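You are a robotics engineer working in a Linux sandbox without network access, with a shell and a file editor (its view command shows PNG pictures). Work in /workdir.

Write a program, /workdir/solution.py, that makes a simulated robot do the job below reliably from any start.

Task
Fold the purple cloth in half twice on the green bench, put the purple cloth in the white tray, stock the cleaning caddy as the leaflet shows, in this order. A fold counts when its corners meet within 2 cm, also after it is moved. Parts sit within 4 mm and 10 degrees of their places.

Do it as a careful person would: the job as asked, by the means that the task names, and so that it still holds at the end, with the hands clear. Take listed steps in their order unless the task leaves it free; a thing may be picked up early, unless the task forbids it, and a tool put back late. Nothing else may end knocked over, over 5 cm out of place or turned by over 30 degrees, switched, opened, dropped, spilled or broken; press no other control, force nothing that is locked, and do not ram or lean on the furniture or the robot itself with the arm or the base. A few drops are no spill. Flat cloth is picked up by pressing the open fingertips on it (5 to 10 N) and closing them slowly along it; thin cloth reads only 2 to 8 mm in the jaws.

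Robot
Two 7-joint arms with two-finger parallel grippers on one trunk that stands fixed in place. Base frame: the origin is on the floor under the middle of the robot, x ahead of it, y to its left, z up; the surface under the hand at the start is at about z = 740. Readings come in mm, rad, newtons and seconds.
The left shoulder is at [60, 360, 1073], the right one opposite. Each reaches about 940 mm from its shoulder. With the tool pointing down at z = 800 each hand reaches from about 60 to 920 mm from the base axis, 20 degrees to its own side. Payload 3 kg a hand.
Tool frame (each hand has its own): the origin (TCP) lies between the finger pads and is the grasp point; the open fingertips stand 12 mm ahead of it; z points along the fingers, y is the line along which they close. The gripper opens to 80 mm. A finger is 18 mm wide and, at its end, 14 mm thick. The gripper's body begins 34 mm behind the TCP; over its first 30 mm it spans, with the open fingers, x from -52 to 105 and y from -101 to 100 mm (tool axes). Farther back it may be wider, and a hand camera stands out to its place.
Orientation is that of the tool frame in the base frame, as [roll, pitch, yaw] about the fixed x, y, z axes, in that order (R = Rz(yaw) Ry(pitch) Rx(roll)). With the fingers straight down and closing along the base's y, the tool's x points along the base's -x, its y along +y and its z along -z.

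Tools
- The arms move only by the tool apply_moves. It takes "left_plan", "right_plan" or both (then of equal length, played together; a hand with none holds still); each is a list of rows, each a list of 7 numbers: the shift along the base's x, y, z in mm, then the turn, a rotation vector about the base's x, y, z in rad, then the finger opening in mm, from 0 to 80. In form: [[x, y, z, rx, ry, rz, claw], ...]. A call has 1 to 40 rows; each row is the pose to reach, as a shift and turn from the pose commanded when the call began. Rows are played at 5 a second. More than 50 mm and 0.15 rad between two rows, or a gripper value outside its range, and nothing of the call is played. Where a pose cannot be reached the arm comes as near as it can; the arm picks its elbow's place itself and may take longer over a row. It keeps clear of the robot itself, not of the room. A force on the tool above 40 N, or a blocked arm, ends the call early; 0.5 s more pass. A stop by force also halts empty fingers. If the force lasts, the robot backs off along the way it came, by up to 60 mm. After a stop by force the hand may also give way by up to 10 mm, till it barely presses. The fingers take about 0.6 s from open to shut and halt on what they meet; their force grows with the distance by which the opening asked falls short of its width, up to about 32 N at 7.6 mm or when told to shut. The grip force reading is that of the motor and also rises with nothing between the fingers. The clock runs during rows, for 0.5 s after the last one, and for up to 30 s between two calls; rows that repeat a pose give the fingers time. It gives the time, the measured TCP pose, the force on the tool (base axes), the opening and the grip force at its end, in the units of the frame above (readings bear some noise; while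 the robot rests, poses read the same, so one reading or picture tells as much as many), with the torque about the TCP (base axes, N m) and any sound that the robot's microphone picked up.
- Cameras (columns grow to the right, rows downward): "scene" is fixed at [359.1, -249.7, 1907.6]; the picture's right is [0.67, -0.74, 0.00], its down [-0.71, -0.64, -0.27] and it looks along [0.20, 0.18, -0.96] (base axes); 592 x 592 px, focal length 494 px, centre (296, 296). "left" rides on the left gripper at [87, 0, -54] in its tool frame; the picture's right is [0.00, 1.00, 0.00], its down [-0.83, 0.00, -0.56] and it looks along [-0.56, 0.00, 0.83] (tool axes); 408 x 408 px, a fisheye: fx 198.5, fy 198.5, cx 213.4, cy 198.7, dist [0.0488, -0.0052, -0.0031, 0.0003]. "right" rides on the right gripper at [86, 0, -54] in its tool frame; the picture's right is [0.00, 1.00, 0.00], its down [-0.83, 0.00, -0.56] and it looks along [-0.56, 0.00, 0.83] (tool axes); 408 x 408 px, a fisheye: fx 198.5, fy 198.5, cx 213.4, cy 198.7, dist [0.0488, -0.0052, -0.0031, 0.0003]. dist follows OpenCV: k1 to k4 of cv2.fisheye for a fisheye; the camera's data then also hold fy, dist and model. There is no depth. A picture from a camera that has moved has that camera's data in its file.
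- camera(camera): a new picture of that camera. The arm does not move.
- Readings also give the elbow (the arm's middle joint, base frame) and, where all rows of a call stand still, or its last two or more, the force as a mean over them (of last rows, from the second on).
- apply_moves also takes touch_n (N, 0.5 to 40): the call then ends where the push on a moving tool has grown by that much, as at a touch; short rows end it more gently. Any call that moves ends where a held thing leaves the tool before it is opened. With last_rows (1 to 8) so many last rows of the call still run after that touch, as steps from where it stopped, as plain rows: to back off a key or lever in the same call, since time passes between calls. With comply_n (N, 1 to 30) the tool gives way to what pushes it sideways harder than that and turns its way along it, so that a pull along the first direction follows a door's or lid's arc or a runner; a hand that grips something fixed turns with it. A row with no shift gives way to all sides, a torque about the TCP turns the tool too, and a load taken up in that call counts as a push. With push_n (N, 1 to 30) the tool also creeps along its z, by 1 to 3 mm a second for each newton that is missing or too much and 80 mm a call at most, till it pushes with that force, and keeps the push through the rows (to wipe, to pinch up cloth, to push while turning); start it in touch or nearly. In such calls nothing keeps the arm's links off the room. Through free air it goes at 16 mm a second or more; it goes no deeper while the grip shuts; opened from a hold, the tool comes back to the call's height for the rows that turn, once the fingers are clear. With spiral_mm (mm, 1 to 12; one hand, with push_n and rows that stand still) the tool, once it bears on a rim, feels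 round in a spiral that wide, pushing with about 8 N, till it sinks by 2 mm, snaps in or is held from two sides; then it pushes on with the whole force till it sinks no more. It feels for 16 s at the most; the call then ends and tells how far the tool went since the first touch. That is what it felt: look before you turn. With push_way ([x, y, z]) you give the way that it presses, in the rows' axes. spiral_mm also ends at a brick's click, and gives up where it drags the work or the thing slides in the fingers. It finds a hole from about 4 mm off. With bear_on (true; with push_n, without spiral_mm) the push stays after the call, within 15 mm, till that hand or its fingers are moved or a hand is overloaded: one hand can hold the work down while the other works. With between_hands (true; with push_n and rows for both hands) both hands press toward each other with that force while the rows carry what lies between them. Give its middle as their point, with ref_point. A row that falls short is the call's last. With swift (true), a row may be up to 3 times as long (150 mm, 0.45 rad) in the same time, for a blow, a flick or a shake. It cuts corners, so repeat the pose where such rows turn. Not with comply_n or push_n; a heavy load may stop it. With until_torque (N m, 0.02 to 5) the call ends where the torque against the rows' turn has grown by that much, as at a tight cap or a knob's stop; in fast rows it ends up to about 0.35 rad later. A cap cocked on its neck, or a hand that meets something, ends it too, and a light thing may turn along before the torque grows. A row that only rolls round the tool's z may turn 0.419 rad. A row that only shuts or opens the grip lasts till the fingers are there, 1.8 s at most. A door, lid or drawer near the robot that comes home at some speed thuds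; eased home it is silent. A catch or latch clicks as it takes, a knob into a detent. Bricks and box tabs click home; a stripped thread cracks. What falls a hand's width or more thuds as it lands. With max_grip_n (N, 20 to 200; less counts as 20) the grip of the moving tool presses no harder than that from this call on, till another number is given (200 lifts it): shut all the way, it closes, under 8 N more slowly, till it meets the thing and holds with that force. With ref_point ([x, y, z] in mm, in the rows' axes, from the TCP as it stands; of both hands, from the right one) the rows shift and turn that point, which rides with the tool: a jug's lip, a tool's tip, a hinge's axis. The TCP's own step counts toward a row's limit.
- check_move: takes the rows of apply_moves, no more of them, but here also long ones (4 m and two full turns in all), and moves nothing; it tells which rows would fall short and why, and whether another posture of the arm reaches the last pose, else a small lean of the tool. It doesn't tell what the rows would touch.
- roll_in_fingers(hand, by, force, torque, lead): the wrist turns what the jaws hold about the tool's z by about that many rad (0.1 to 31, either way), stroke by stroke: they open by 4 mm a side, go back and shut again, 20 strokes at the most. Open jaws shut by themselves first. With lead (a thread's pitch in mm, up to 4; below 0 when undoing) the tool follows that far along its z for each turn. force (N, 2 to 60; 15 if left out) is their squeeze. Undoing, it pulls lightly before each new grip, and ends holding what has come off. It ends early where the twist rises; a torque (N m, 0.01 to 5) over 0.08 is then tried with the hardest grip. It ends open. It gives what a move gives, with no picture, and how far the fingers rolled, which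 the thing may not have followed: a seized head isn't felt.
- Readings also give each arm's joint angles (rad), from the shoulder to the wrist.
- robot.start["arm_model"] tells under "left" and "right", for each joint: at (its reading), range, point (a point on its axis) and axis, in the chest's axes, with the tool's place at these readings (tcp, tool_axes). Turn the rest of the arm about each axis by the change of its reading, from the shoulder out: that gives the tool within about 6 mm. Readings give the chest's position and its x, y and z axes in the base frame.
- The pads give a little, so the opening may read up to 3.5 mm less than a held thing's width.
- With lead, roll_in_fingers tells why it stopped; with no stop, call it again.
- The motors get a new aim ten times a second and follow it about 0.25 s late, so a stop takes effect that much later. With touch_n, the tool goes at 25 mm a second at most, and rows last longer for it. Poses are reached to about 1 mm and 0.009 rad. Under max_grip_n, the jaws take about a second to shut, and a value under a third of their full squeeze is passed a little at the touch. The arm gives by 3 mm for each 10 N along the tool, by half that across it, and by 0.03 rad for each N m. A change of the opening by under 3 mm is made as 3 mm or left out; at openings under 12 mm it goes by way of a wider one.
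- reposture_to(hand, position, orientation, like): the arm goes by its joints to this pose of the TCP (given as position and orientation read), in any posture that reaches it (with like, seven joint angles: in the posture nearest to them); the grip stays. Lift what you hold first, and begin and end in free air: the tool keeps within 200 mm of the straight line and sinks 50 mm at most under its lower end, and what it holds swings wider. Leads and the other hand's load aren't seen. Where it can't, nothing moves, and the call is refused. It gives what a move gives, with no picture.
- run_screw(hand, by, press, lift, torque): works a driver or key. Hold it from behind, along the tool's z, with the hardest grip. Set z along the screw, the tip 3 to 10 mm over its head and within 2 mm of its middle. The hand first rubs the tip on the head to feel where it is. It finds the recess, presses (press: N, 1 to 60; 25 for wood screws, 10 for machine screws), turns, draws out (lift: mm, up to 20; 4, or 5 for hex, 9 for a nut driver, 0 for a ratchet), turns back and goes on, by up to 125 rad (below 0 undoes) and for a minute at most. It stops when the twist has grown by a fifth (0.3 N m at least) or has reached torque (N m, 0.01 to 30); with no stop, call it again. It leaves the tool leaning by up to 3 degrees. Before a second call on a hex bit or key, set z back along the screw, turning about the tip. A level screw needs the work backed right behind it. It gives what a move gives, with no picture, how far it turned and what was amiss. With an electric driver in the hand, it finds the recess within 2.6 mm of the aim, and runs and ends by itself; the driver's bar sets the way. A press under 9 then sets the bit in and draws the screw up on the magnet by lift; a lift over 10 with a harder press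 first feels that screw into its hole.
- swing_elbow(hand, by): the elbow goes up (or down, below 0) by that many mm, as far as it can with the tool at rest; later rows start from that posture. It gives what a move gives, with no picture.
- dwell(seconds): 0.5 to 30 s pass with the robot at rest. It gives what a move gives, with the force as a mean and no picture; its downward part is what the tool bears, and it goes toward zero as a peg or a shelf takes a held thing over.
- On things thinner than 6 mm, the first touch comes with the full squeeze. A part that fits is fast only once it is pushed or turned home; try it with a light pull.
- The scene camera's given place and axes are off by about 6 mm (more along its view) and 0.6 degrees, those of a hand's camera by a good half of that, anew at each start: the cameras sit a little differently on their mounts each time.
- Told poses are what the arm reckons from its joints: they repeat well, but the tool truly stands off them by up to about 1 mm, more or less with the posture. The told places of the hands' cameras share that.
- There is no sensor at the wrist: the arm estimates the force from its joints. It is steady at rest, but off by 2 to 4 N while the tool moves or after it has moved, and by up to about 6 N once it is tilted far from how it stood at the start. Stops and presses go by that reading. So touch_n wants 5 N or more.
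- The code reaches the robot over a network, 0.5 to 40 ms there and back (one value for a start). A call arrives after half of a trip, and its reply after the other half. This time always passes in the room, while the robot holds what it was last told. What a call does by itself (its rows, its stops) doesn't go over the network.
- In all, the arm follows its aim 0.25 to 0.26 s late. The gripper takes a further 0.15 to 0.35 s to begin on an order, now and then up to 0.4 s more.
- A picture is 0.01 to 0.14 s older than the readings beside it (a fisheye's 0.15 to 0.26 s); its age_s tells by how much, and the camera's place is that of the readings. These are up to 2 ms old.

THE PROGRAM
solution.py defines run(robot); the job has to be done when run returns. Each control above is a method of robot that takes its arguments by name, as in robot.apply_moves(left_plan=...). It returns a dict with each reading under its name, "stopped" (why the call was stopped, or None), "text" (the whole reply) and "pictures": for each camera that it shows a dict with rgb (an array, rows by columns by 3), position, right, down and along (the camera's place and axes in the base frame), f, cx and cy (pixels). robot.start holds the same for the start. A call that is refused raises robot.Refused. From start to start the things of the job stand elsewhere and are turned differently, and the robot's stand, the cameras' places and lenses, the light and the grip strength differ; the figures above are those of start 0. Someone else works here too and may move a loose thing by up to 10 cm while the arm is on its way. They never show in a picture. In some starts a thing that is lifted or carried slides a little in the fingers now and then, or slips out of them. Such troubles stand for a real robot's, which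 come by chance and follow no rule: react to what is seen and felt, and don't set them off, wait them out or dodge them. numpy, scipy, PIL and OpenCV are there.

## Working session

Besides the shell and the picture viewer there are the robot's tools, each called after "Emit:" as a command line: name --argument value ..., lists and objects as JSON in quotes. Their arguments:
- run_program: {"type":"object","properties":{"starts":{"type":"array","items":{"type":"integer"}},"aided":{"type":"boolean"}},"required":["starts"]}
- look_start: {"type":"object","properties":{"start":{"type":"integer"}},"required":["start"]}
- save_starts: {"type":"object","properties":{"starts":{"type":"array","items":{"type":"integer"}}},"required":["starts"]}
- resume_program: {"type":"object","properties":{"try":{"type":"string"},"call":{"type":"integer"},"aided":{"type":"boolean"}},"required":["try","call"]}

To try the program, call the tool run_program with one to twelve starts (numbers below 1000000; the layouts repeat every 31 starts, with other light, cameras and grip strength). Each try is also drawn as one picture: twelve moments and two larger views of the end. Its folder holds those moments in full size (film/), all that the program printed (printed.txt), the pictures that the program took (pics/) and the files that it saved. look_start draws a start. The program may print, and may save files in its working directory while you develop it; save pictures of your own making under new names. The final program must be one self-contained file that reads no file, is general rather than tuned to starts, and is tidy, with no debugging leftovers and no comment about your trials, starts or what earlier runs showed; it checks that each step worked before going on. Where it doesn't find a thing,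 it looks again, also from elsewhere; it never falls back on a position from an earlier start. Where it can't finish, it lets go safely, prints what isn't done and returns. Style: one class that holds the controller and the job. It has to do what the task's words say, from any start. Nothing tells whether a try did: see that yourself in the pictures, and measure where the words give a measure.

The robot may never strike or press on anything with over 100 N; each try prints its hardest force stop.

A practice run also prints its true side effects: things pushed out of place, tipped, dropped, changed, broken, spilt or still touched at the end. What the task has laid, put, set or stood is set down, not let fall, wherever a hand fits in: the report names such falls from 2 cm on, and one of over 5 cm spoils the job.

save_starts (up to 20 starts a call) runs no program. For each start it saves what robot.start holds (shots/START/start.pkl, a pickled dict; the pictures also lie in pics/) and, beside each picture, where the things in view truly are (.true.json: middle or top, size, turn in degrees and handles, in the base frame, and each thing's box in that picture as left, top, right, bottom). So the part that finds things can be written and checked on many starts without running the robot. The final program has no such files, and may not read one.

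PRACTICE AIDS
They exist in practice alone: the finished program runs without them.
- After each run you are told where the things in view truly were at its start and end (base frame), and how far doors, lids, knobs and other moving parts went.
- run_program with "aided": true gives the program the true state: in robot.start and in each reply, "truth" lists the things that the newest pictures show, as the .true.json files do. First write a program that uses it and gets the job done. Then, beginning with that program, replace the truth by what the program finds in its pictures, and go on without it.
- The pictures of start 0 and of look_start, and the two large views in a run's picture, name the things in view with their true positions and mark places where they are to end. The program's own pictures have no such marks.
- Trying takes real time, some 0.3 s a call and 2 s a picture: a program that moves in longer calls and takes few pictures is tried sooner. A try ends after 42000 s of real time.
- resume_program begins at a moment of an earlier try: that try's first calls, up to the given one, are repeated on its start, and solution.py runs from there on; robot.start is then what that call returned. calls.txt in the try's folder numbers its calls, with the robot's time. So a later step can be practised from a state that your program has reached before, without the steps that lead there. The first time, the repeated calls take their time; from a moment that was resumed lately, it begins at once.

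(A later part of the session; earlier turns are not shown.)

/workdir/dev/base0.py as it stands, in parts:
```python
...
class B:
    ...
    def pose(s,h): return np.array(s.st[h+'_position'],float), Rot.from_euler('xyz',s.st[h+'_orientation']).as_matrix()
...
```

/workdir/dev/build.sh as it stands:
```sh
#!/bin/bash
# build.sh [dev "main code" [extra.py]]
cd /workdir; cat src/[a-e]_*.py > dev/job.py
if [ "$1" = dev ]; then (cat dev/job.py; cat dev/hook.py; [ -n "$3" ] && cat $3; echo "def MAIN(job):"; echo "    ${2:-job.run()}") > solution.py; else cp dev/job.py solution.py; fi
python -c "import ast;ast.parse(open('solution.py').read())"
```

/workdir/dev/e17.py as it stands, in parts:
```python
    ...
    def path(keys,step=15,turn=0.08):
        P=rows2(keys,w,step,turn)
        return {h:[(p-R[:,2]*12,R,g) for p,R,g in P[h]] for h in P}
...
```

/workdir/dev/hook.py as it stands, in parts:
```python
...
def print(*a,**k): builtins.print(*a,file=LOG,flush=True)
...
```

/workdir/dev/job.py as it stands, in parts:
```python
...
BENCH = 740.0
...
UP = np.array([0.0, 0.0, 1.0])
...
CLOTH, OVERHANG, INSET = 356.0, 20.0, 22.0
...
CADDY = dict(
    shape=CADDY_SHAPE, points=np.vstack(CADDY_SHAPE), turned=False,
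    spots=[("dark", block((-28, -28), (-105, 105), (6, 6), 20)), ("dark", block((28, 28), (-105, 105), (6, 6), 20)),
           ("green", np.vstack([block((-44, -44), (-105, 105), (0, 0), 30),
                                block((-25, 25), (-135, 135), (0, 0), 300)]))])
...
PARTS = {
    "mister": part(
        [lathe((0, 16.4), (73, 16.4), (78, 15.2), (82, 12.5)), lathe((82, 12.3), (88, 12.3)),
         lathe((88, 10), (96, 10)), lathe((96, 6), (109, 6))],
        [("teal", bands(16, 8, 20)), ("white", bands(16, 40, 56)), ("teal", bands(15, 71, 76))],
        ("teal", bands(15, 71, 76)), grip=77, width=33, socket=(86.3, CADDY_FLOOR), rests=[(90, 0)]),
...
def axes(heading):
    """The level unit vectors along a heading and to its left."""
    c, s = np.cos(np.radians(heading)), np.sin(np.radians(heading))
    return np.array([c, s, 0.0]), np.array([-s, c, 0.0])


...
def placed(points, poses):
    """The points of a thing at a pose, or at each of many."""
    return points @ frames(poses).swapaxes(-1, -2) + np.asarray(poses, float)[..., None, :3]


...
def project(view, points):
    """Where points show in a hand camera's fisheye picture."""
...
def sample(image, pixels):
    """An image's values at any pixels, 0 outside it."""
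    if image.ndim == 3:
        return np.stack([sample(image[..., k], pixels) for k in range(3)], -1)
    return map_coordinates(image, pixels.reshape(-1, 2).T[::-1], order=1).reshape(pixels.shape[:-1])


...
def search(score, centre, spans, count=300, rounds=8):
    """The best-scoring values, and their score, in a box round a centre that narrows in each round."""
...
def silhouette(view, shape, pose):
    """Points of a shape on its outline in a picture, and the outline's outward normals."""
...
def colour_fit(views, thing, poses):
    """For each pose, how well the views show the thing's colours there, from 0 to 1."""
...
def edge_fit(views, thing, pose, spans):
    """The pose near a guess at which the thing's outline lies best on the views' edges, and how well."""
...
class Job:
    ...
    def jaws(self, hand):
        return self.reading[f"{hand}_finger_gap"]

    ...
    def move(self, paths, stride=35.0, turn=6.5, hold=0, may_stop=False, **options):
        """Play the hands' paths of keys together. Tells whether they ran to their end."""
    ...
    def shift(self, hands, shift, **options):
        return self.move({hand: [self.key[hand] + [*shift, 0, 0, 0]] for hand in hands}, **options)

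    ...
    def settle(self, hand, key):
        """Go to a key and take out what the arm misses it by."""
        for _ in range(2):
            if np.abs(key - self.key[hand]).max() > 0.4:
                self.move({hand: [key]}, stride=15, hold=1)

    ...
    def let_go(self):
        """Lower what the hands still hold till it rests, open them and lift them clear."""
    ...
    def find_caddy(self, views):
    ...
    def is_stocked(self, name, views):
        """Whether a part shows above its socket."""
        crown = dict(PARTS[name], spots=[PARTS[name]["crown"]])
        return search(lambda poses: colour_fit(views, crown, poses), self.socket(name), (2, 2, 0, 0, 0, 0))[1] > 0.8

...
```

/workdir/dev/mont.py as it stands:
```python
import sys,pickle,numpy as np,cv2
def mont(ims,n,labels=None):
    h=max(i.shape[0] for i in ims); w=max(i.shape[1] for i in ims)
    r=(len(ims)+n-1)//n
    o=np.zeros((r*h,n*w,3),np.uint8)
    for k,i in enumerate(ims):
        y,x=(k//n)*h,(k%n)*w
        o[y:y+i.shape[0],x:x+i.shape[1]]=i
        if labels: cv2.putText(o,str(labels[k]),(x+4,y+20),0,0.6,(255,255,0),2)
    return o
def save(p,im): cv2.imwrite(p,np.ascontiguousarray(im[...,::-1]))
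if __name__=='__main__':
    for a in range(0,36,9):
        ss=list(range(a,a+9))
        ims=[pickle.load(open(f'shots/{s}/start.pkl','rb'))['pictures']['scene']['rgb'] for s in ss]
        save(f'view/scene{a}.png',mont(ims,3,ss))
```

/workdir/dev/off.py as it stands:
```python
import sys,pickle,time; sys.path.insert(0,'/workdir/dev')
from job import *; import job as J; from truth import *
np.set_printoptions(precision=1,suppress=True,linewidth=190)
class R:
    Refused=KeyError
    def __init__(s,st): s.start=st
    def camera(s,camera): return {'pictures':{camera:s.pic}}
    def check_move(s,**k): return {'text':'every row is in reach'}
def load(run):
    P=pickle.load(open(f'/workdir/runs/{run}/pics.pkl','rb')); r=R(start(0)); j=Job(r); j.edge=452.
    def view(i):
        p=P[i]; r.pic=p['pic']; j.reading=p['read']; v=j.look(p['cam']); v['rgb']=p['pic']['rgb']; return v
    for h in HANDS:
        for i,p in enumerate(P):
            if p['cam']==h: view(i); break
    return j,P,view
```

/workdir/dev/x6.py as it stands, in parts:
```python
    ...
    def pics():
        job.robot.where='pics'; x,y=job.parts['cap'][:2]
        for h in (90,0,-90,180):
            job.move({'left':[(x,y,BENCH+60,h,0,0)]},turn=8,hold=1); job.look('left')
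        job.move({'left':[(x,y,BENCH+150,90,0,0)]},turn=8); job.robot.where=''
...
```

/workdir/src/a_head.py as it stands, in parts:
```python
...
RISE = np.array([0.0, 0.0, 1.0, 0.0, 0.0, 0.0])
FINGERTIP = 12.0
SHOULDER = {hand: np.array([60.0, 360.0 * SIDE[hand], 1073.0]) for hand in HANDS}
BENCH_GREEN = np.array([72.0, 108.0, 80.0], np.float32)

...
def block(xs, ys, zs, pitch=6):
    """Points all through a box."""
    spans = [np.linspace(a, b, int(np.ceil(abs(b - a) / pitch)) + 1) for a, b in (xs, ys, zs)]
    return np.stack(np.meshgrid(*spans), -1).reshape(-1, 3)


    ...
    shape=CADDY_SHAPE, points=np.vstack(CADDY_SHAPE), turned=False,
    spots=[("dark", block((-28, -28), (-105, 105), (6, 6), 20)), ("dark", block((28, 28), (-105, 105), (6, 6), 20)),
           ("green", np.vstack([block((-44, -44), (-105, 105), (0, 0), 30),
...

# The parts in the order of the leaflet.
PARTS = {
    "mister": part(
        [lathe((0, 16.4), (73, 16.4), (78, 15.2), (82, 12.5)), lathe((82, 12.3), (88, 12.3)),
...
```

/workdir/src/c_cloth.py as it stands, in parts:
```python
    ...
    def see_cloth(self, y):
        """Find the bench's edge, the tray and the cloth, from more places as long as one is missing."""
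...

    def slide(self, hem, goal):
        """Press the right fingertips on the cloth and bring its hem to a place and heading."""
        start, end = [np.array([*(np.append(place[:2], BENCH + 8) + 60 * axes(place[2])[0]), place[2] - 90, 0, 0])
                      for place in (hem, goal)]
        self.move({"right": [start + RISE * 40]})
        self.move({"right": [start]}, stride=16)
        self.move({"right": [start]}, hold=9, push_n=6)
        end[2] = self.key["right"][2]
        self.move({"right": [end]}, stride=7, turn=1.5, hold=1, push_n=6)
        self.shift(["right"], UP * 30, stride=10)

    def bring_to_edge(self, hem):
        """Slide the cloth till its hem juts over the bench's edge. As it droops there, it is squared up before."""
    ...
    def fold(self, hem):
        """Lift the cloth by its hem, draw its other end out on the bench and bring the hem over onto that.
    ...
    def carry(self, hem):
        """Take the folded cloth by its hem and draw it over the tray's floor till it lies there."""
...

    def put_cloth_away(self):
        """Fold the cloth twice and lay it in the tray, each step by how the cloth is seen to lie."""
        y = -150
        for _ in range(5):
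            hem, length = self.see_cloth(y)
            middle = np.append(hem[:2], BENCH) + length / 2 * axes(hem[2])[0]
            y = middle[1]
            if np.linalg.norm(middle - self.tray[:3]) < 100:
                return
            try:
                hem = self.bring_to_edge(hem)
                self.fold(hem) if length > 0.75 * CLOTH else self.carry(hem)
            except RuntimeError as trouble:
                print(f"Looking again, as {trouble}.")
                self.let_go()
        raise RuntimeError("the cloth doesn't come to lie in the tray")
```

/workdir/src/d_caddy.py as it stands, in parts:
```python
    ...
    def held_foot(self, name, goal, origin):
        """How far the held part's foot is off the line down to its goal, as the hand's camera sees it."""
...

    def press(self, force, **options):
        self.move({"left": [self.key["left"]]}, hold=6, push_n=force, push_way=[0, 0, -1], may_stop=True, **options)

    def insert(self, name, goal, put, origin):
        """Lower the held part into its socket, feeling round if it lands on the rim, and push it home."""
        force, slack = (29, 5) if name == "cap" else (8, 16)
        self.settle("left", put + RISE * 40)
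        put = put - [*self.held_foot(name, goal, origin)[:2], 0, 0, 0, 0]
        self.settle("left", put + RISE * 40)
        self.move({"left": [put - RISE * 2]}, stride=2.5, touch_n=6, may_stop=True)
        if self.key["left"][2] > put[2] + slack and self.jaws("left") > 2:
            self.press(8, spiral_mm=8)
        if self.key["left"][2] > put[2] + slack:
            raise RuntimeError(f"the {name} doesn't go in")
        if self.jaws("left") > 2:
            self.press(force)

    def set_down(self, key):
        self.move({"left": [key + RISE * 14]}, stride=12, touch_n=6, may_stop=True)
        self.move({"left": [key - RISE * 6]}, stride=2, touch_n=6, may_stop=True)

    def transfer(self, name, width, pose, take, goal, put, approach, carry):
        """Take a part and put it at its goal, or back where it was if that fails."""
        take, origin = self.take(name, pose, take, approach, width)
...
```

View /workdir/view/a.png

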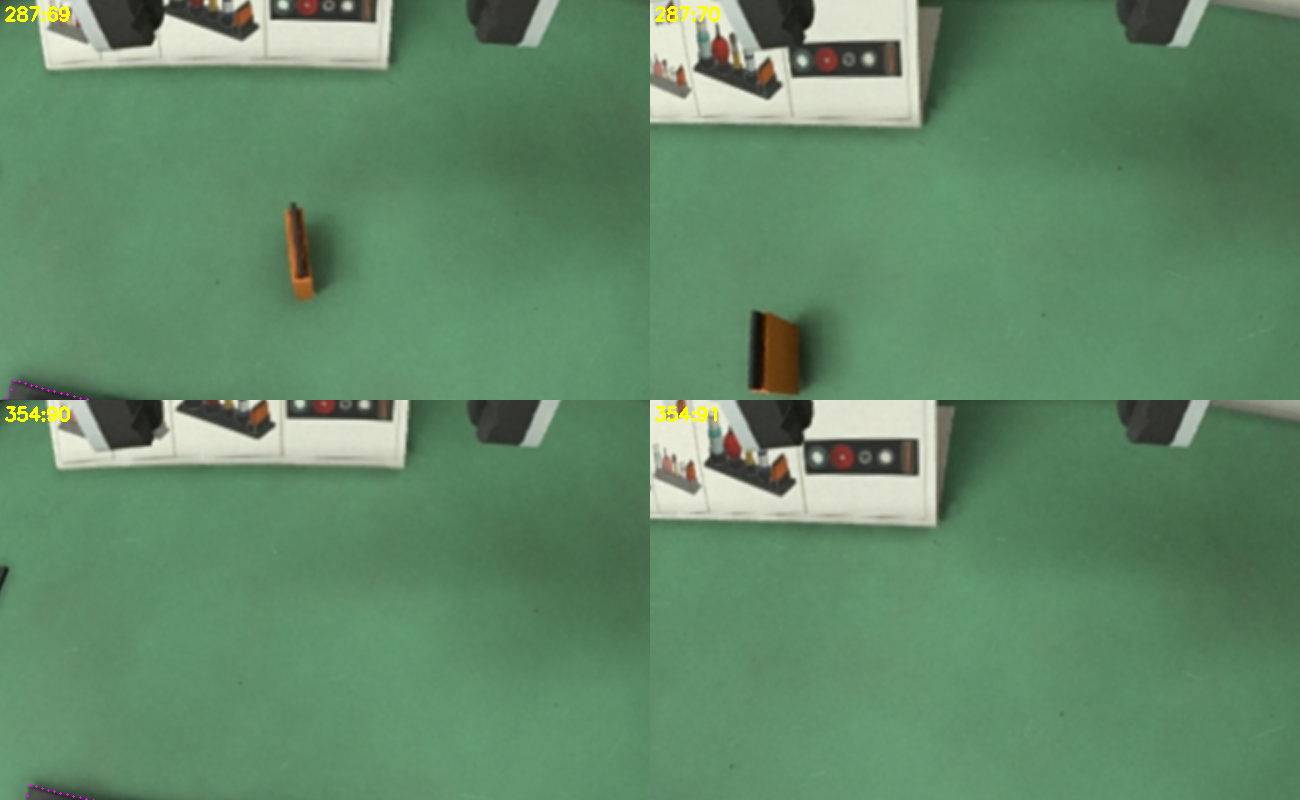

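```bash
cd /workdir/dev && cat > t20.py <<'E'
from off import *
from mont import *
import glob,os
from multiprocessing import Pool
def pairs(run):
    j,P,view=load(run); L=open(f'/workdir/runs/{run}/log.txt').read()
    if 'true_aim' not in L: return j,P,view,[]
    j.aim['left']=Rotation.from_rotvec(np.radians(eval(L.split('true_aim')[1].split('\n')[0]))).as_matrix(); j.edge=448.
    ok=[i for i,p in enumerate(P) if p['where'].startswith('survey') and abs(p['read']['left_position'][2]-927)<4 and p['cam']=='left']
    return j,P,view,[(a,b) for a,b in zip(ok[::2],ok[1::2])]
def test(run):
    j,P,view,ps=pairs(run); out=[]
    for a,b in ps:
        vs=[view(a),view(b)]; t=P[b]['truth']['cleaning caddy']; t0=time.time(); c=j.find_caddy(vs)
        if c is None: out.append('None'); continue
        j.caddy=c; e=c[[0,1,3]]-[*t['centre'][:2],t['yaw']+90]
        true=[n for n,m in (('mister','teal mister'),('cap','white mister cap'),('blower','red dust blower'),('brush','yellow lens brush'),('swab tube','blue swab tube'),('squeegee','orange squeegee')) if m in P[b]['truth'] and abs(P[b]['truth'][m]['centre'][0]-t['centre'][0])<10 and abs(P[b]['truth'][m]['centre'][1]-t['centre'][1])<110]
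        st=[n for n in PARTS if j.is_stocked(n,vs)]; j.stocked=set(st)
        out.append('%d:%.1f/%.1f/%.1f%s'%(a,*e,'' if st==true else ' !%s'%(set(st)^set(true))))
    return run+' '+'  '.join(out)+' %.1fs'%(time.time()-t0 if ps else 0)
if __name__=='__main__':
    if sys.argv[1]=='show':
        run=sys.argv[2]; j,P,view,ps=pairs(run); ims=[];names=[]
        for a in map(int,sys.argv[3:]):
          for i in (a,a+1):
            v=view(i); t=P[i]['truth']['cleaning caddy']; pose=np.array([*t['centre'][:2],740,t['yaw']+90,0,0])
            im=cv2.resize(np.clip(v['image']*1.5,0,255).astype(np.uint8),None,fx=2,fy=2,interpolation=cv2.INTER_CUBIC)
            pts,_=silhouette(v,CADDY['shape'],pose)
            for u in project(v,placed(pts,pose))[::2]: cv2.circle(im,tuple((u*2+0.5).round().astype(int)),1,(255,0,255),-1)
            ims.append(im[130:500,100:750][::-1,::-1].copy()); names.append(str(i))
        save('/workdir/view/a.png',mont(ims,2,names))
    else:
        runs=[os.path.basename(d) for a in sys.argv[1:] for d in sorted(glob.glob(f'/workdir/runs/{a}*'))]
        with Pool(8) as p: print('\n'.join(p.map(test,runs)))
E
nproc; OMP_NUM_THREADS=1 python t20.py 055
```

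```text
2
055_start0 25:0.8/-0.5/-0.2  32:0.4/-0.5/-0.2  42:0.1/-0.4/-0.4  49:0.1/-0.5/-0.4  56:0.2/-0.1/-0.5  63:0.2/-0.5/-0.4  69:-0.1/0.0/-0.5  76:-0.1/-0.6/-0.3 1.3s
055_start1 27:-0.3/-1.0/-0.2  34:-0.3/-1.3/-0.2  44:-0.5/-0.5/0.1  51:-0.6/-0.8/0.0  58:-0.9/-1.5/-0.3  65:-0.9/-0.3/-0.2  72:-0.8/-1.5/-0.0 4.3s
055_start10 27:-0.0/-0.2/-0.0  34:0.2/-0.1/-0.1  44:0.2/0.3/-0.2  51:0.0/0.2/-0.0  58:0.2/0.1/-0.2  65:0.2/-0.5/-0.0  72:0.2/-0.9/-0.1 4.7s
055_start12 27:0.0/-0.7/-0.1  34:-0.2/-0.6/-0.1  44:-0.2/-0.7/-0.1  51:-0.2/-0.6/-0.3  58:-0.1/-0.9/-0.2  65:-0.1/-1.0/0.0  72:-0.3/-0.8/-0.2 3.6s
055_start2 25:0.3/-1.8/-0.2  32:-0.0/-1.2/-0.1  42:-0.1/-1.3/-0.4  49:-0.6/-1.4/-0.4  56:-0.6/-1.7/-0.4  63:0.3/-0.8/0.4  70:0.8/-1.7/0.4 4.0s
055_start3 27:0.5/-0.6/-0.1  34:0.3/-0.2/-0.4  44:0.2/0.3/-0.2  51:0.4/0.3/-0.3  58:0.4/0.2/-0.4  65:0.5/0.5/-0.3  72:0.6/-0.6/-0.1 3.2s
055_start4 25:0.5/-0.9/-0.1  32:-0.0/-0.5/-0.3  41:0.0/-1.3/-0.3  51:-0.2/-1.1/-0.2  58:0.4/-0.8/-0.1  65:0.0/-1.3/-0.3  72:-0.2/-0.8/-0.5  79:-0.5/-3.0/-0.4  84:-0.5/-0.8/-0.5 2.0s
055_start6 27:0.0/-2.1/-0.1  34:0.2/-2.1/-0.2  44:0.3/-1.6/-0.3  51:0.2/-1.6/-0.2  58:0.3/-2.2/-0.3  65:0.2/-2.1/-0.1  72:0.3/-2.2/-0.0 4.7s
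055_start8 27:-0.1/0.7/0.2  34:-0.1/0.8/0.1  44:-0.2/-0.2/0.1  51:-0.2/0.7/0.2  58:-0.3/0.6/0.1  65:-0.2/7.5/0.2 !{'cap'}  74:-0.2/0.5/0.2  79:-0.2/0.8/0.1  86:-0.2/23.7/0.1 !{'brush', 'swab tube', 'cap', 'squeegee', 'mister', 'blower'}  95:0.1/1.5/0.3  100:0.0/18.1/-0.0 !{'brush', 'swab tube', 'cap', 'squeegee', 'mister'} 0.9s
055_start9 27:0.1/-0.1/0.1  34:0.0/0.0/0.1  44:0.3/0.0/-0.1  51:0.5/-0.1/-0.2  58:0.1/0.4/-0.1  65:0.2/0.0/-0.1  72:0.6/0.2/-0.2 0.9s
```

```bash
cd /workdir/dev && python t20.py show 055_start8 65 86
```

```text
(no output)
```

View /workdir/view/a.png

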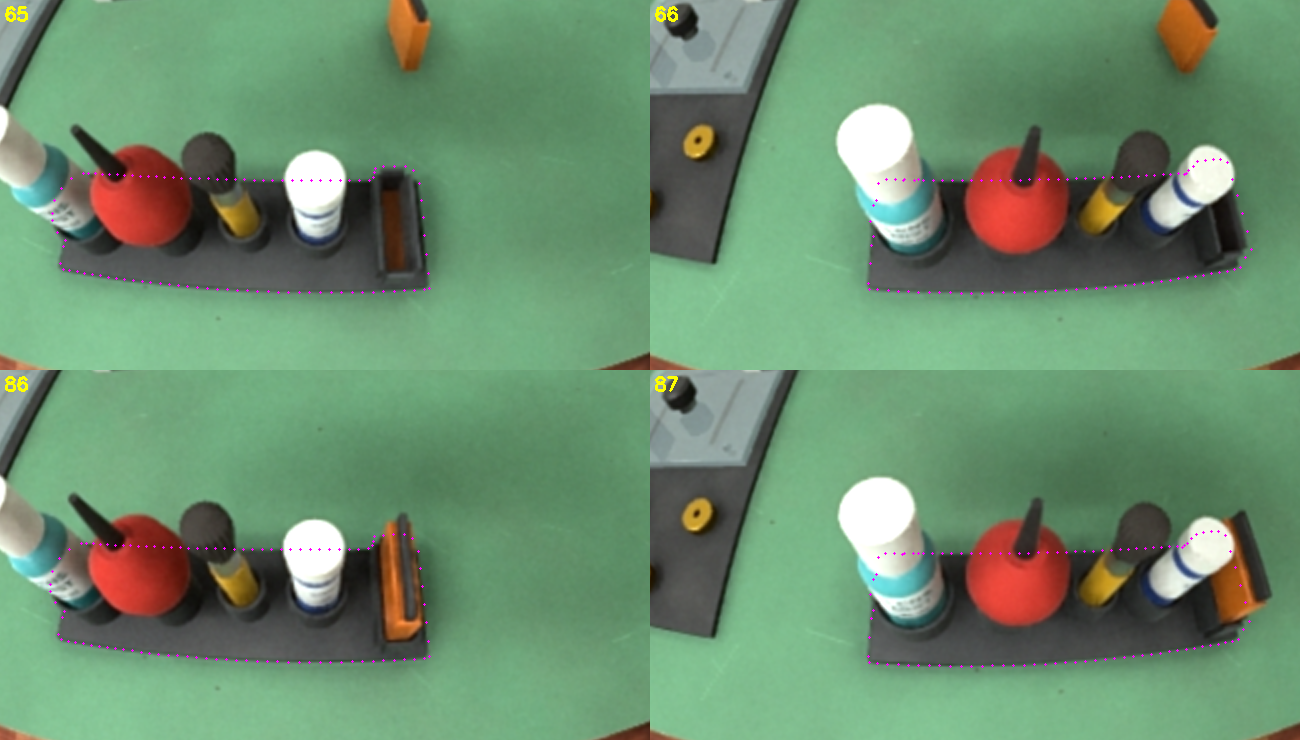

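```bash
cd /workdir && python - <<'E'
p='src/a_head.py'; s=open(p).read()
old=s[s.index('    spots=[("dark", block((-28, -28)'):s.index('\n\n# The parts in the order')]
new='''    spots=[("dark", block((-27, -27), (-90, 90), (6, 6), 20)), ("green", block((-44, -44), (-105, 105), (0, 0), 30)),
           *[(colour, block((-30, -18), (end * near, end * far), (6, 6), 6)) for end in (-1, 1)
             for colour, near, far in (("dark", 100, 112), ("green", 117, 129))]])'''
s=s.replace(old,new); open(p,'w').write(s)
E
bash dev/build.sh; cd dev; sed -i 's/Pool(8)/Pool(2)/' t20.py; OMP_NUM_THREADS=1 python t20.py 055
```

```text
055_start0 25:0.8/-0.5/-0.2  32:0.4/-0.6/-0.2  42:0.1/-0.4/-0.4  49:0.1/-0.4/-0.4  56:0.2/-0.1/-0.5  63:0.2/-0.5/-0.4  69:-0.1/0.0/-0.4  76:-0.1/-0.6/-0.3 1.3s
055_start1 27:-0.3/-1.0/-0.2  34:-0.3/-1.3/-0.2  44:-0.5/-0.5/0.1  51:-0.6/-0.8/0.0  58:-0.9/-1.5/-0.3  65:-0.9/-0.3/-0.2  72:-0.8/-1.5/-0.0 1.3s
055_start10 27:-0.0/-0.2/-0.0  34:0.2/-0.1/-0.1  44:0.2/0.3/-0.2  51:0.0/0.3/-0.0  58:0.2/0.1/-0.2  65:0.2/-0.6/-0.0  72:0.2/-0.9/-0.1 1.3s
055_start12 27:0.0/-0.7/-0.1  34:-0.2/-0.6/-0.1  44:-0.2/-0.7/-0.1  51:-0.2/-0.6/-0.3  58:-0.1/-0.9/-0.2  65:-0.1/-1.0/0.0  72:-0.3/-0.8/-0.2 1.3s
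055_start2 25:0.3/-1.8/-0.2  32:0.1/-1.3/-0.3  42:-0.1/-1.3/-0.4  49:-0.6/-1.4/-0.4  56:-0.5/-1.9/-0.4  63:0.3/-0.8/0.4  70:0.8/-1.7/0.4 1.3s
055_start3 27:0.5/-0.6/-0.1  34:0.3/-0.2/-0.4  44:0.2/0.3/-0.2  51:0.4/0.3/-0.3  58:0.4/0.3/-0.4  65:0.5/0.5/-0.3  72:0.6/-0.6/-0.1 1.3s
055_start4 25:0.5/-0.9/-0.1  32:-0.0/-0.5/-0.3  41:0.0/-1.3/-0.3  51:-0.2/-1.1/-0.2  58:0.4/-0.8/-0.1  65:0.0/-1.3/-0.3  72:-0.2/-0.8/-0.5  79:-0.5/-0.9/-0.4  84:-0.5/-0.8/-0.4 1.3s
055_start6 27:0.0/-2.1/-0.1  34:0.2/-2.1/-0.2  44:0.3/-1.6/-0.3  51:0.2/-1.6/-0.2  58:0.3/-2.2/-0.3  65:0.2/-2.1/-0.1  72:0.3/-2.2/-0.0 1.3s
055_start8 27:-0.1/0.7/0.2  34:-0.1/0.8/0.1  44:-0.2/-0.3/0.1  51:-0.2/0.7/0.2  58:-0.3/0.6/0.1  65:-0.2/0.6/0.2  74:-0.2/0.5/0.2  79:-0.2/0.8/0.1  86:-0.1/-0.2/0.1  95:0.1/1.6/0.3  100:0.1/0.4/0.1 1.3s
055_start9 27:0.2/-0.1/0.1  34:0.0/0.0/0.1  44:0.3/0.0/-0.1  51:0.5/-0.1/-0.2  58:0.1/0.4/-0.1  65:0.2/0.0/-0.1  72:0.6/0.1/-0.2 1.3s
```

```bash
cd /workdir/dev && cat > t21.py <<'E'
from t20 import *
def test2(run):
    j,P,view,ps=pairs(run); out=[]
    first=[i for i,p in enumerate(P) if p['where'].startswith('true_aim')][:2]
    for a,b in [first]+ps[-2:]:
        vs=[view(a),view(b)]; t=P[b]['truth']['cleaning caddy']; pose=np.array([*t['centre'][:2],740,t['yaw']+90,0,0])
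        c=search(lambda tr: colour_fit(vs,CADDY,tr),pose,(8,8,0,5,0,0)); e=edge_fit(vs,CADDY,pose,(2,2,0,1,0,0))[1]
        wrong=max(edge_fit(vs,CADDY,pose+[dx,dy,0,0,0,0],(5,5,0,3,0,0))[1] for dx,dy in ((0,15),(0,-15),(0,40),(0,-40),(30,0),(-30,0)))
        g=[(x, y, BENCH, h, 0, 0) for x in np.arange(483,680,8) for y in range(-50, 750, 8) for h in range(-36, 37, 6) if abs(y-pose[1])>60 or abs(x-pose[0])>40]
        out.append('col %.2f (%s) other %.2f edge %.2f/%.2f'%(c[1],(c[0]-pose)[[0,1,3]].round(),colour_fit(vs,CADDY,g).max(),e,wrong))
    return run+' '+' | '.join(out)
runs=[os.path.basename(d) for a in sys.argv[1:] for d in sorted(glob.glob(f'/workdir/runs/{a}*'))]
with Pool(2) as p: print('\n'.join(p.map(test2,runs)))
E
OMP_NUM_THREADS=1 python t21.py 055
```

```text
055_start0 col 0.85 ([ 3. -1. -2.]) other 0.03 edge 0.56/0.52 | col 0.86 ([ 1. -1. -2.]) other 0.03 edge 0.46/0.41 | col 0.65 ([ 1. -1. -2.]) other 0.03 edge 0.45/0.41
055_start1 col 0.94 ([ 0. -1. -0.]) other 0.05 edge 0.53/0.50 | col 0.88 ([ 0. -0. -2.]) other 0.03 edge 0.42/0.37 | col 0.67 ([-1. -1. -1.]) other 0.03 edge 0.41/0.39
055_start10 col 0.93 ([ 1. -0. -1.]) other 0.02 edge 0.52/0.48 | col 0.87 ([-0. -0. -1.]) other 0.03 edge 0.42/0.39 | col 0.61 ([ 1. -0. -2.]) other 0.02 edge 0.41/0.38
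055_start12 col 0.92 ([ 0. -1. -1.]) other 0.02 edge 0.55/0.52 | col 0.85 ([-1. -1. -1.]) other 0.02 edge 0.44/0.41 | col 0.67 ([-0. -0. -1.]) other 0.02 edge 0.42/0.39
055_start2 col 0.83 ([ 2. -2. -1.]) other 0.03 edge 0.47/0.44 | col 0.88 ([ 1. -2.  1.]) other 0.02 edge 0.40/0.37 | col 0.61 ([ 1. -1. -1.]) other 0.02 edge 0.38/0.35
055_start3 col 0.87 ([ 2. -1. -2.]) other 0.03 edge 0.58/0.54 | col 0.84 ([ 3.  0. -1.]) other 0.02 edge 0.45/0.41 | col 0.68 ([-1. -1. -3.]) other 0.02 edge 0.46/0.43
055_start4 col 0.85 ([ 2. -1. -2.]) other 0.03 edge 0.47/0.43 | col 0.65 ([-2. -1. -4.]) other 0.02 edge 0.39/0.36 | col 0.64 ([-2. -1. -4.]) other 0.03 edge 0.39/0.37
055_start6 col 0.85 ([-0. -2. -1.]) other 0.03 edge 0.58/0.55 | col 0.87 ([ 0. -2. -1.]) other 0.02 edge 0.47/0.41 | col 0.66 ([ 2. -2. -2.]) other 0.03 edge 0.46/0.43
055_start8 col 0.94 ([-1.  0.  1.]) other 0.02 edge 0.58/0.54 | col 0.61 ([-2.  0. -3.]) other 0.03 edge 0.43/0.40 | col 0.66 ([ 1.  1. -2.]) other 0.03 edge 0.43/0.40
055_start9 col 0.94 ([ 1. -0. -0.]) other 0.02 edge 0.59/0.54 | col 0.88 ([ 2. -0. -1.]) other 0.03 edge 0.45/0.40 | col 0.69 ([ 3.  0. -3.]) other 0.03 edge 0.44/0.41
```

View /workdir/runs/055_start3/film.png

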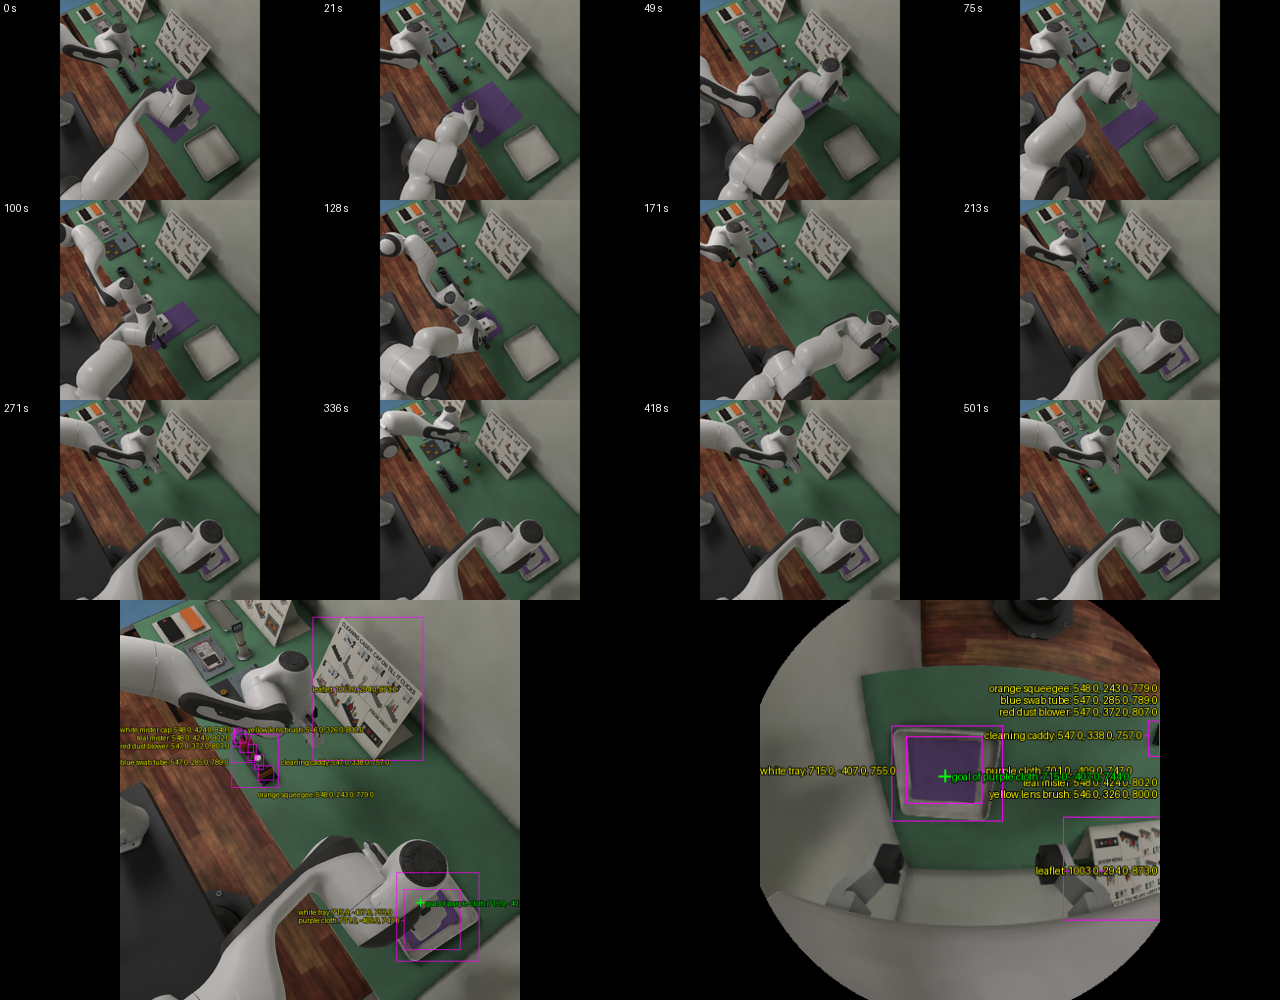

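```bash
cd /workdir && python - <<'E'
import json,glob
f=sorted(glob.glob('shots/3/pics/*scene.true.json'))[0]
d=json.load(open(f)); t=d['things'] if isinstance(d,dict) else d
print([k for k in d] if isinstance(d,dict) else '')
for x in t:
    if any(w in x['name'] for w in ('mister','blower','brush','swab','squee','caddy','leaflet')): print({k:v for k,v in x.items() if k!='box'})
E
ls runs/055_start3 runs/055_start3/film | head -30
```

```text
['time_s', 'things']
{'name': 'teal mister', 'centre': [766.0, 326.0, 794.0], 'size': [33.0, 33.0, 109.0], 'yaw': 3.0, 'tilt': 0, 'foot_top_z': [740.0, 849.0]}
{'name': 'red dust blower', 'centre': [738.0, 485.0, 799.0], 'size': [46.0, 46.0, 118.0], 'yaw': 119.0, 'tilt': 0, 'foot_top_z': [740.0, 858.0]}
{'name': 'yellow lens brush', 'centre': [784.0, 264.0, 792.0], 'size': [19.0, 19.0, 105.0], 'yaw': -76.0, 'tilt': 0, 'foot_top_z': [740.0, 845.0]}
{'name': 'blue swab tube', 'centre': [721.0, 352.0, 781.0], 'size': [23.0, 23.0, 82.0], 'yaw': 5.0, 'tilt': 0, 'foot_top_z': [740.0, 822.0]}
{'name': 'orange squeegee', 'centre': [656.0, 240.0, 771.0], 'size': [12.0, 52.0, 62.0], 'yaw': -82.0, 'tilt': 0, 'foot_top_z': [740.0, 802.0]}
{'name': 'white mister cap', 'centre': [806.0, 519.0, 753.0], 'size': [26.0, 26.0, 26.0], 'yaw': 105.0, 'tilt': 0, 'foot_top_z': [740.0, 766.0]}
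{'name': 'cleaning caddy', 'centre': [547.0, 338.0, 757.0], 'size': [228.0, 68.0, 34.0], 'yaw': -90.0, 'tilt': 0, 'foot_top_z': [740.0, 774.0]}
runs/055_start3:
calls.txt
film
film.png
log.txt
pics
pics.pkl
printed.txt
solution.py

runs/055_start3/film:
00_0s.png
01_21s.png
02_49s.png
03_75s.png
04_100s.png
05_128s.png
06_171s.png
07_213s.png
08_271s.png
09_336s.png
10_418s.png
11_501s.png
```

```bash
cd /workdir/dev && cat > t22.py <<'E'
from off import *
from mont import *
ims=[];names=[]
for s in (1,2,4,8,9,12):
    j,P,view=load(f'055_start{s}')
    best=None
    for i,p in enumerate(P):
        if p['cam']=='left' and p['where'].startswith('survey') and 'leaflet' in p['truth'] and abs(p['read']['left_position'][0]-770)<15: best=i
    v=view(best); t=P[best]['truth']['leaflet']; c=np.array(t['centre']); a,b=axes(t['yaw']+90)
    up=(a*np.sin(np.radians(25))+UP*np.cos(np.radians(25))); c=c-a*30
    u,w=np.meshgrid(np.linspace(190,-190,420),np.linspace(60,-160,250))
    pts=c+u[...,None]*b+w[...,None]*up
    ims.append(np.clip(sample(v['rgb'].astype(np.float32),project(v,pts)),0,255).astype(np.uint8)); names.append(str(s))
save('/workdir/view/a.png',mont(ims,3,names))
E
python t22.py
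```

```text
(no output)
```

View /workdir/view/a.png

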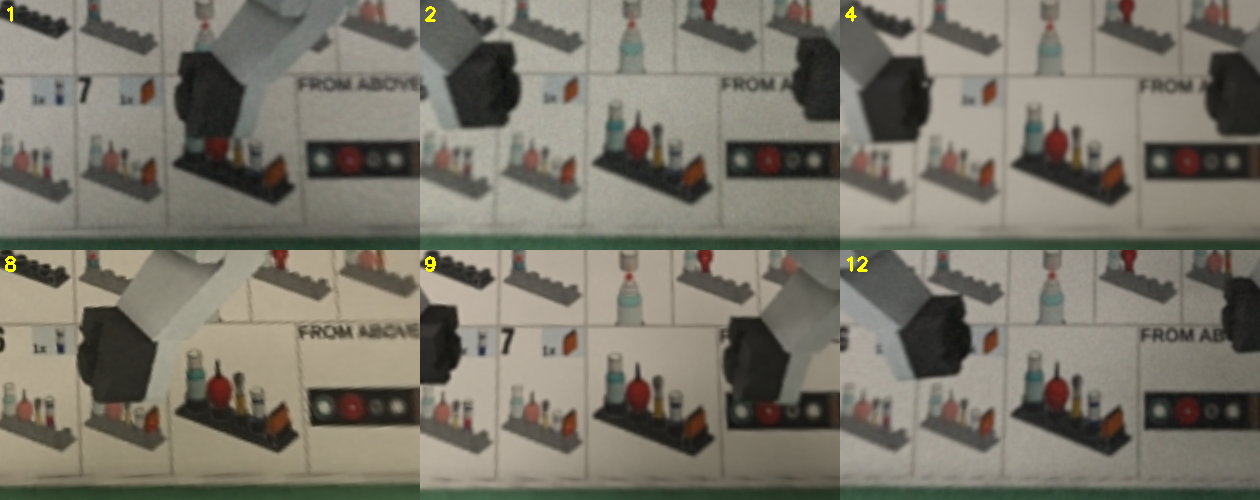

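```bash
cd /workdir && python - <<'E'
p='src/d_caddy.py'; s=open(p).read()
old=s[s.index('    def press(self, force'):s.index('    def set_down')]
new='''    def press(self, force, **options):
        """Push down with a force, then take back what the arm gave, so that it won't spring on once it lets go."""
        self.move({"left": [self.key["left"]]}, hold=6, push_n=force, push_way=[0, 0, -1], may_stop=True, **options)
        self.shift(["left"], UP * ARM_GIVE * np.clip(self.reading["left_force"][2], 0, force), may_stop=True)

    def insert(self, name, goal, put, origin):
        """Lower the held part into its socket, feeling round if it lands on the rim, and push it home."""
        slack = 5 if name == "cap" else 16
        self.settle("left", put + RISE * 40)
        put = put - [*self.held_foot(name, goal, origin)[:2], 0, 0, 0, 0]
        self.settle("left", put + RISE * 40)
        self.move({"left": [put - RISE * 2]}, stride=2.5, touch_n=6, may_stop=True)
        for options in ({}, {"spiral_mm": 8}):
            if self.jaws("left") > 2:
                self.press(8, **options)
            if self.key["left"][2] < put[2] + slack:
                break
        else:
            raise RuntimeError(f"the {name} doesn't go in")
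        if name == "cap" and self.jaws("left") > 2:
            self.press(29)

'''
s=s.replace(old,new); open(p,'w').write(s)
p='src/a_head.py'; s=open(p).read()
s=s.replace('FINGERTIP = 12.0\n','FINGERTIP = 12.0\nARM_GIVE = 0.3  # mm for each newton along the tool\n'); open(p,'w').write(s)
E
cd dev; cat > t23.py <<'E'
import pickle,glob,json,sys,numpy as np,os
for d in sorted(sum((glob.glob(f'/workdir/runs/{a}*') for a in sys.argv[1:]),[])):
    s=d.split('start')[-1]
    if not os.path.exists(d+'/pics.pkl') or not os.path.exists(f'/workdir/shots/{s}'): continue
    T={}
    for f in glob.glob(f'/workdir/shots/{s}/pics/*.true.json'):
        for x in json.load(open(f))['things']: T[x['name']]=x
    P=pickle.load(open(d+'/pics.pkl','rb')); seen={}
    for p in P:
        if p['where'].startswith(('take','held','insert')): break
        for n in p['fresh']:
            x=p['truth'][n]
            if n in T and 'centre' in x and 'nut' not in n and (n!='purple cloth' or p['call']<8):
                e=np.linalg.norm(np.subtract(x['centre'],T[n]['centre']))
                if e>3: seen[n]=(p['call'],round(e))
    if seen: print(os.path.basename(d),seen)
E
python t23.py 047 049 055; grep -h see_cloth ../runs/055*/log.txt | sed -E 's/\| true.*//' | awk '{$1="";$2="";$3="";print}' | tr -d '[]' | awk '{printf "%s/%s  ", $4,$5; if (NR%4==0) print ""}'
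```

```text
352.7/350.63  174.1/355.49  176.7/178.06  175.1/179.39  
353./349.97  174.2/355.93  176.3/176.71  181.7/183.48  
353.8/350.0  173.9/353.05  178.5/176.32  181.7/180.35  
354.8/352.36  172.9/351.23  177.8/178.45  176.6/179.69  
352.9/352.38  174.2/353.67  177.6/178.24  179./178.96  
354./352.4  174.2/356.42  177.4/178.94  177./181.37  
352.5/350.95  173.7/354.7  175.9/177.31  179./179.01  
351.8/350.2  174.1/355.63  175.6/177.69  183.1/179.97  
350.1/348.18  174.7/356.29  175.7/177.03  182.4/182.91  
353.5/351.46  174.1/355.96  175.9/178.7  169.2/178.16  
```

```bash
cd /workdir && python - <<'E'
p='src/c_cloth.py'; s=open(p).read()
old=s[s.index('    def put_cloth_away(self):'):]
new='''    def put_cloth_away(self):
        """Fold the cloth twice and lay it in the tray, each step by how the cloth is seen to lie."""
        y = -150
        for _ in range(7):
            hem, length = self.see_cloth(y)
            middle = np.append(hem[:2], BENCH) + length / 2 * axes(hem[2])[0]
            y, off_tray = middle[1], np.abs(np.dot(axes(self.tray[3]), self.tray[:3] - middle)).max()
            if off_tray < 35:
                return
            if off_tray > 125 and any(CLOTH / 2 + 12 < side < CLOTH - 25 for side in (hem[3], length)):
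                raise RuntimeError("the cloth's corners don't meet")
            try:
                if off_tray < 125:
                    self.slide(hem, hem + [*(self.tray[:2] - middle[:2]), 0, 0], height=25)
                elif length > 0.75 * CLOTH:
                    self.fold(self.bring_to_edge(hem))
                else:
                    self.carry(self.bring_to_edge(hem))
            except RuntimeError as trouble:
                print(f"Looking again, as {trouble}.")
                self.let_go()
        raise RuntimeError("the cloth doesn't come to lie in the tray")

'''
s=s.replace(old,new)
s=s.replace("def slide(self, hem, goal):","def slide(self, hem, goal, height=8):").replace("np.append(place[:2], BENCH + 8) + 60","np.append(place[:2], BENCH + height) + 60")
open(p,'w').write(s)
E
bash dev/build.sh dev; grep -n "carry\|see_cloth\|bring_to" runs/055_start3/log.txt | cut -c1-120 | head -12
```

```text
4:#4 t3 see_cloth  [[531.1 -64.3   8.8 354. ] 352.4] | true ('[[501 110 741] [558 -240 741] [910 -180 741] [855 162 741]
9:#18 t24 bring_to_edge  [429.  -37.2   0.  355.3] | true ('[[428 139 736] [433 -217 733] [787 -209 741] [783 138 741]]'
19:#40 t75 see_cloth  [[ 434.8 -124.3    2.5  174.2] 356.42] | true ('[[431 -36 742] [786 -20 743] [787 -21 741] [434 -3
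24:#54 t95 bring_to_edge  [ 429.  -120.6    0.   176.5] | true ('[[429 -32 738] [783 -33 743] [785 -34 741] [432 -33 736
33:#76 t144 see_cloth  [[ 469.1 -108.5   -2.4  177.4] 178.94] | true ('[[472 -19 745] [478 -22 741] [475 -26 742] [471 -
36:#83 t154 bring_to_edge  [ 428.5 -112.2    0.   181.5] | true ('[[429 -23 744] [435 -25 740] [432 -29 741] [428 -25 74
38:#91 t181 carry  None | true ('[[624 -317 750] [624 -319 745] [620 -323 746] [622 -318 747]]', 759.0, 0.26, 'GAP 8') j
40:#96 t188 see_cloth  [[ 616.3 -407.9   -3.8  177. ] 181.37] | true ('[[624 -317 750] [624 -319 745] [620 -323 746] [62
45:#122 t223 plan_transfer mister take [766.2 326.1 805.   15.    0.    0. ] put [547.7 423.7 813.   15.    0.    0. ] c
53:#159 t281 plan_transfer cap take [806.1 518.8 745.  157.5   0.    0. ] put [547.9 424.1 841.  157.5   0.    0. ] carr
62:#192 t324 plan_transfer blower take [738.7 484.7 825.  135.    0.    0. ] put [547.3 371.5 833.  135.    0.    0. ] c
68:#224 t368 plan_transfer brush take [784.3 266.8 800.3  -7.5   0.   12. ] put [547.6 328.3 808.3  -7.5   0.   12. ] ca
```

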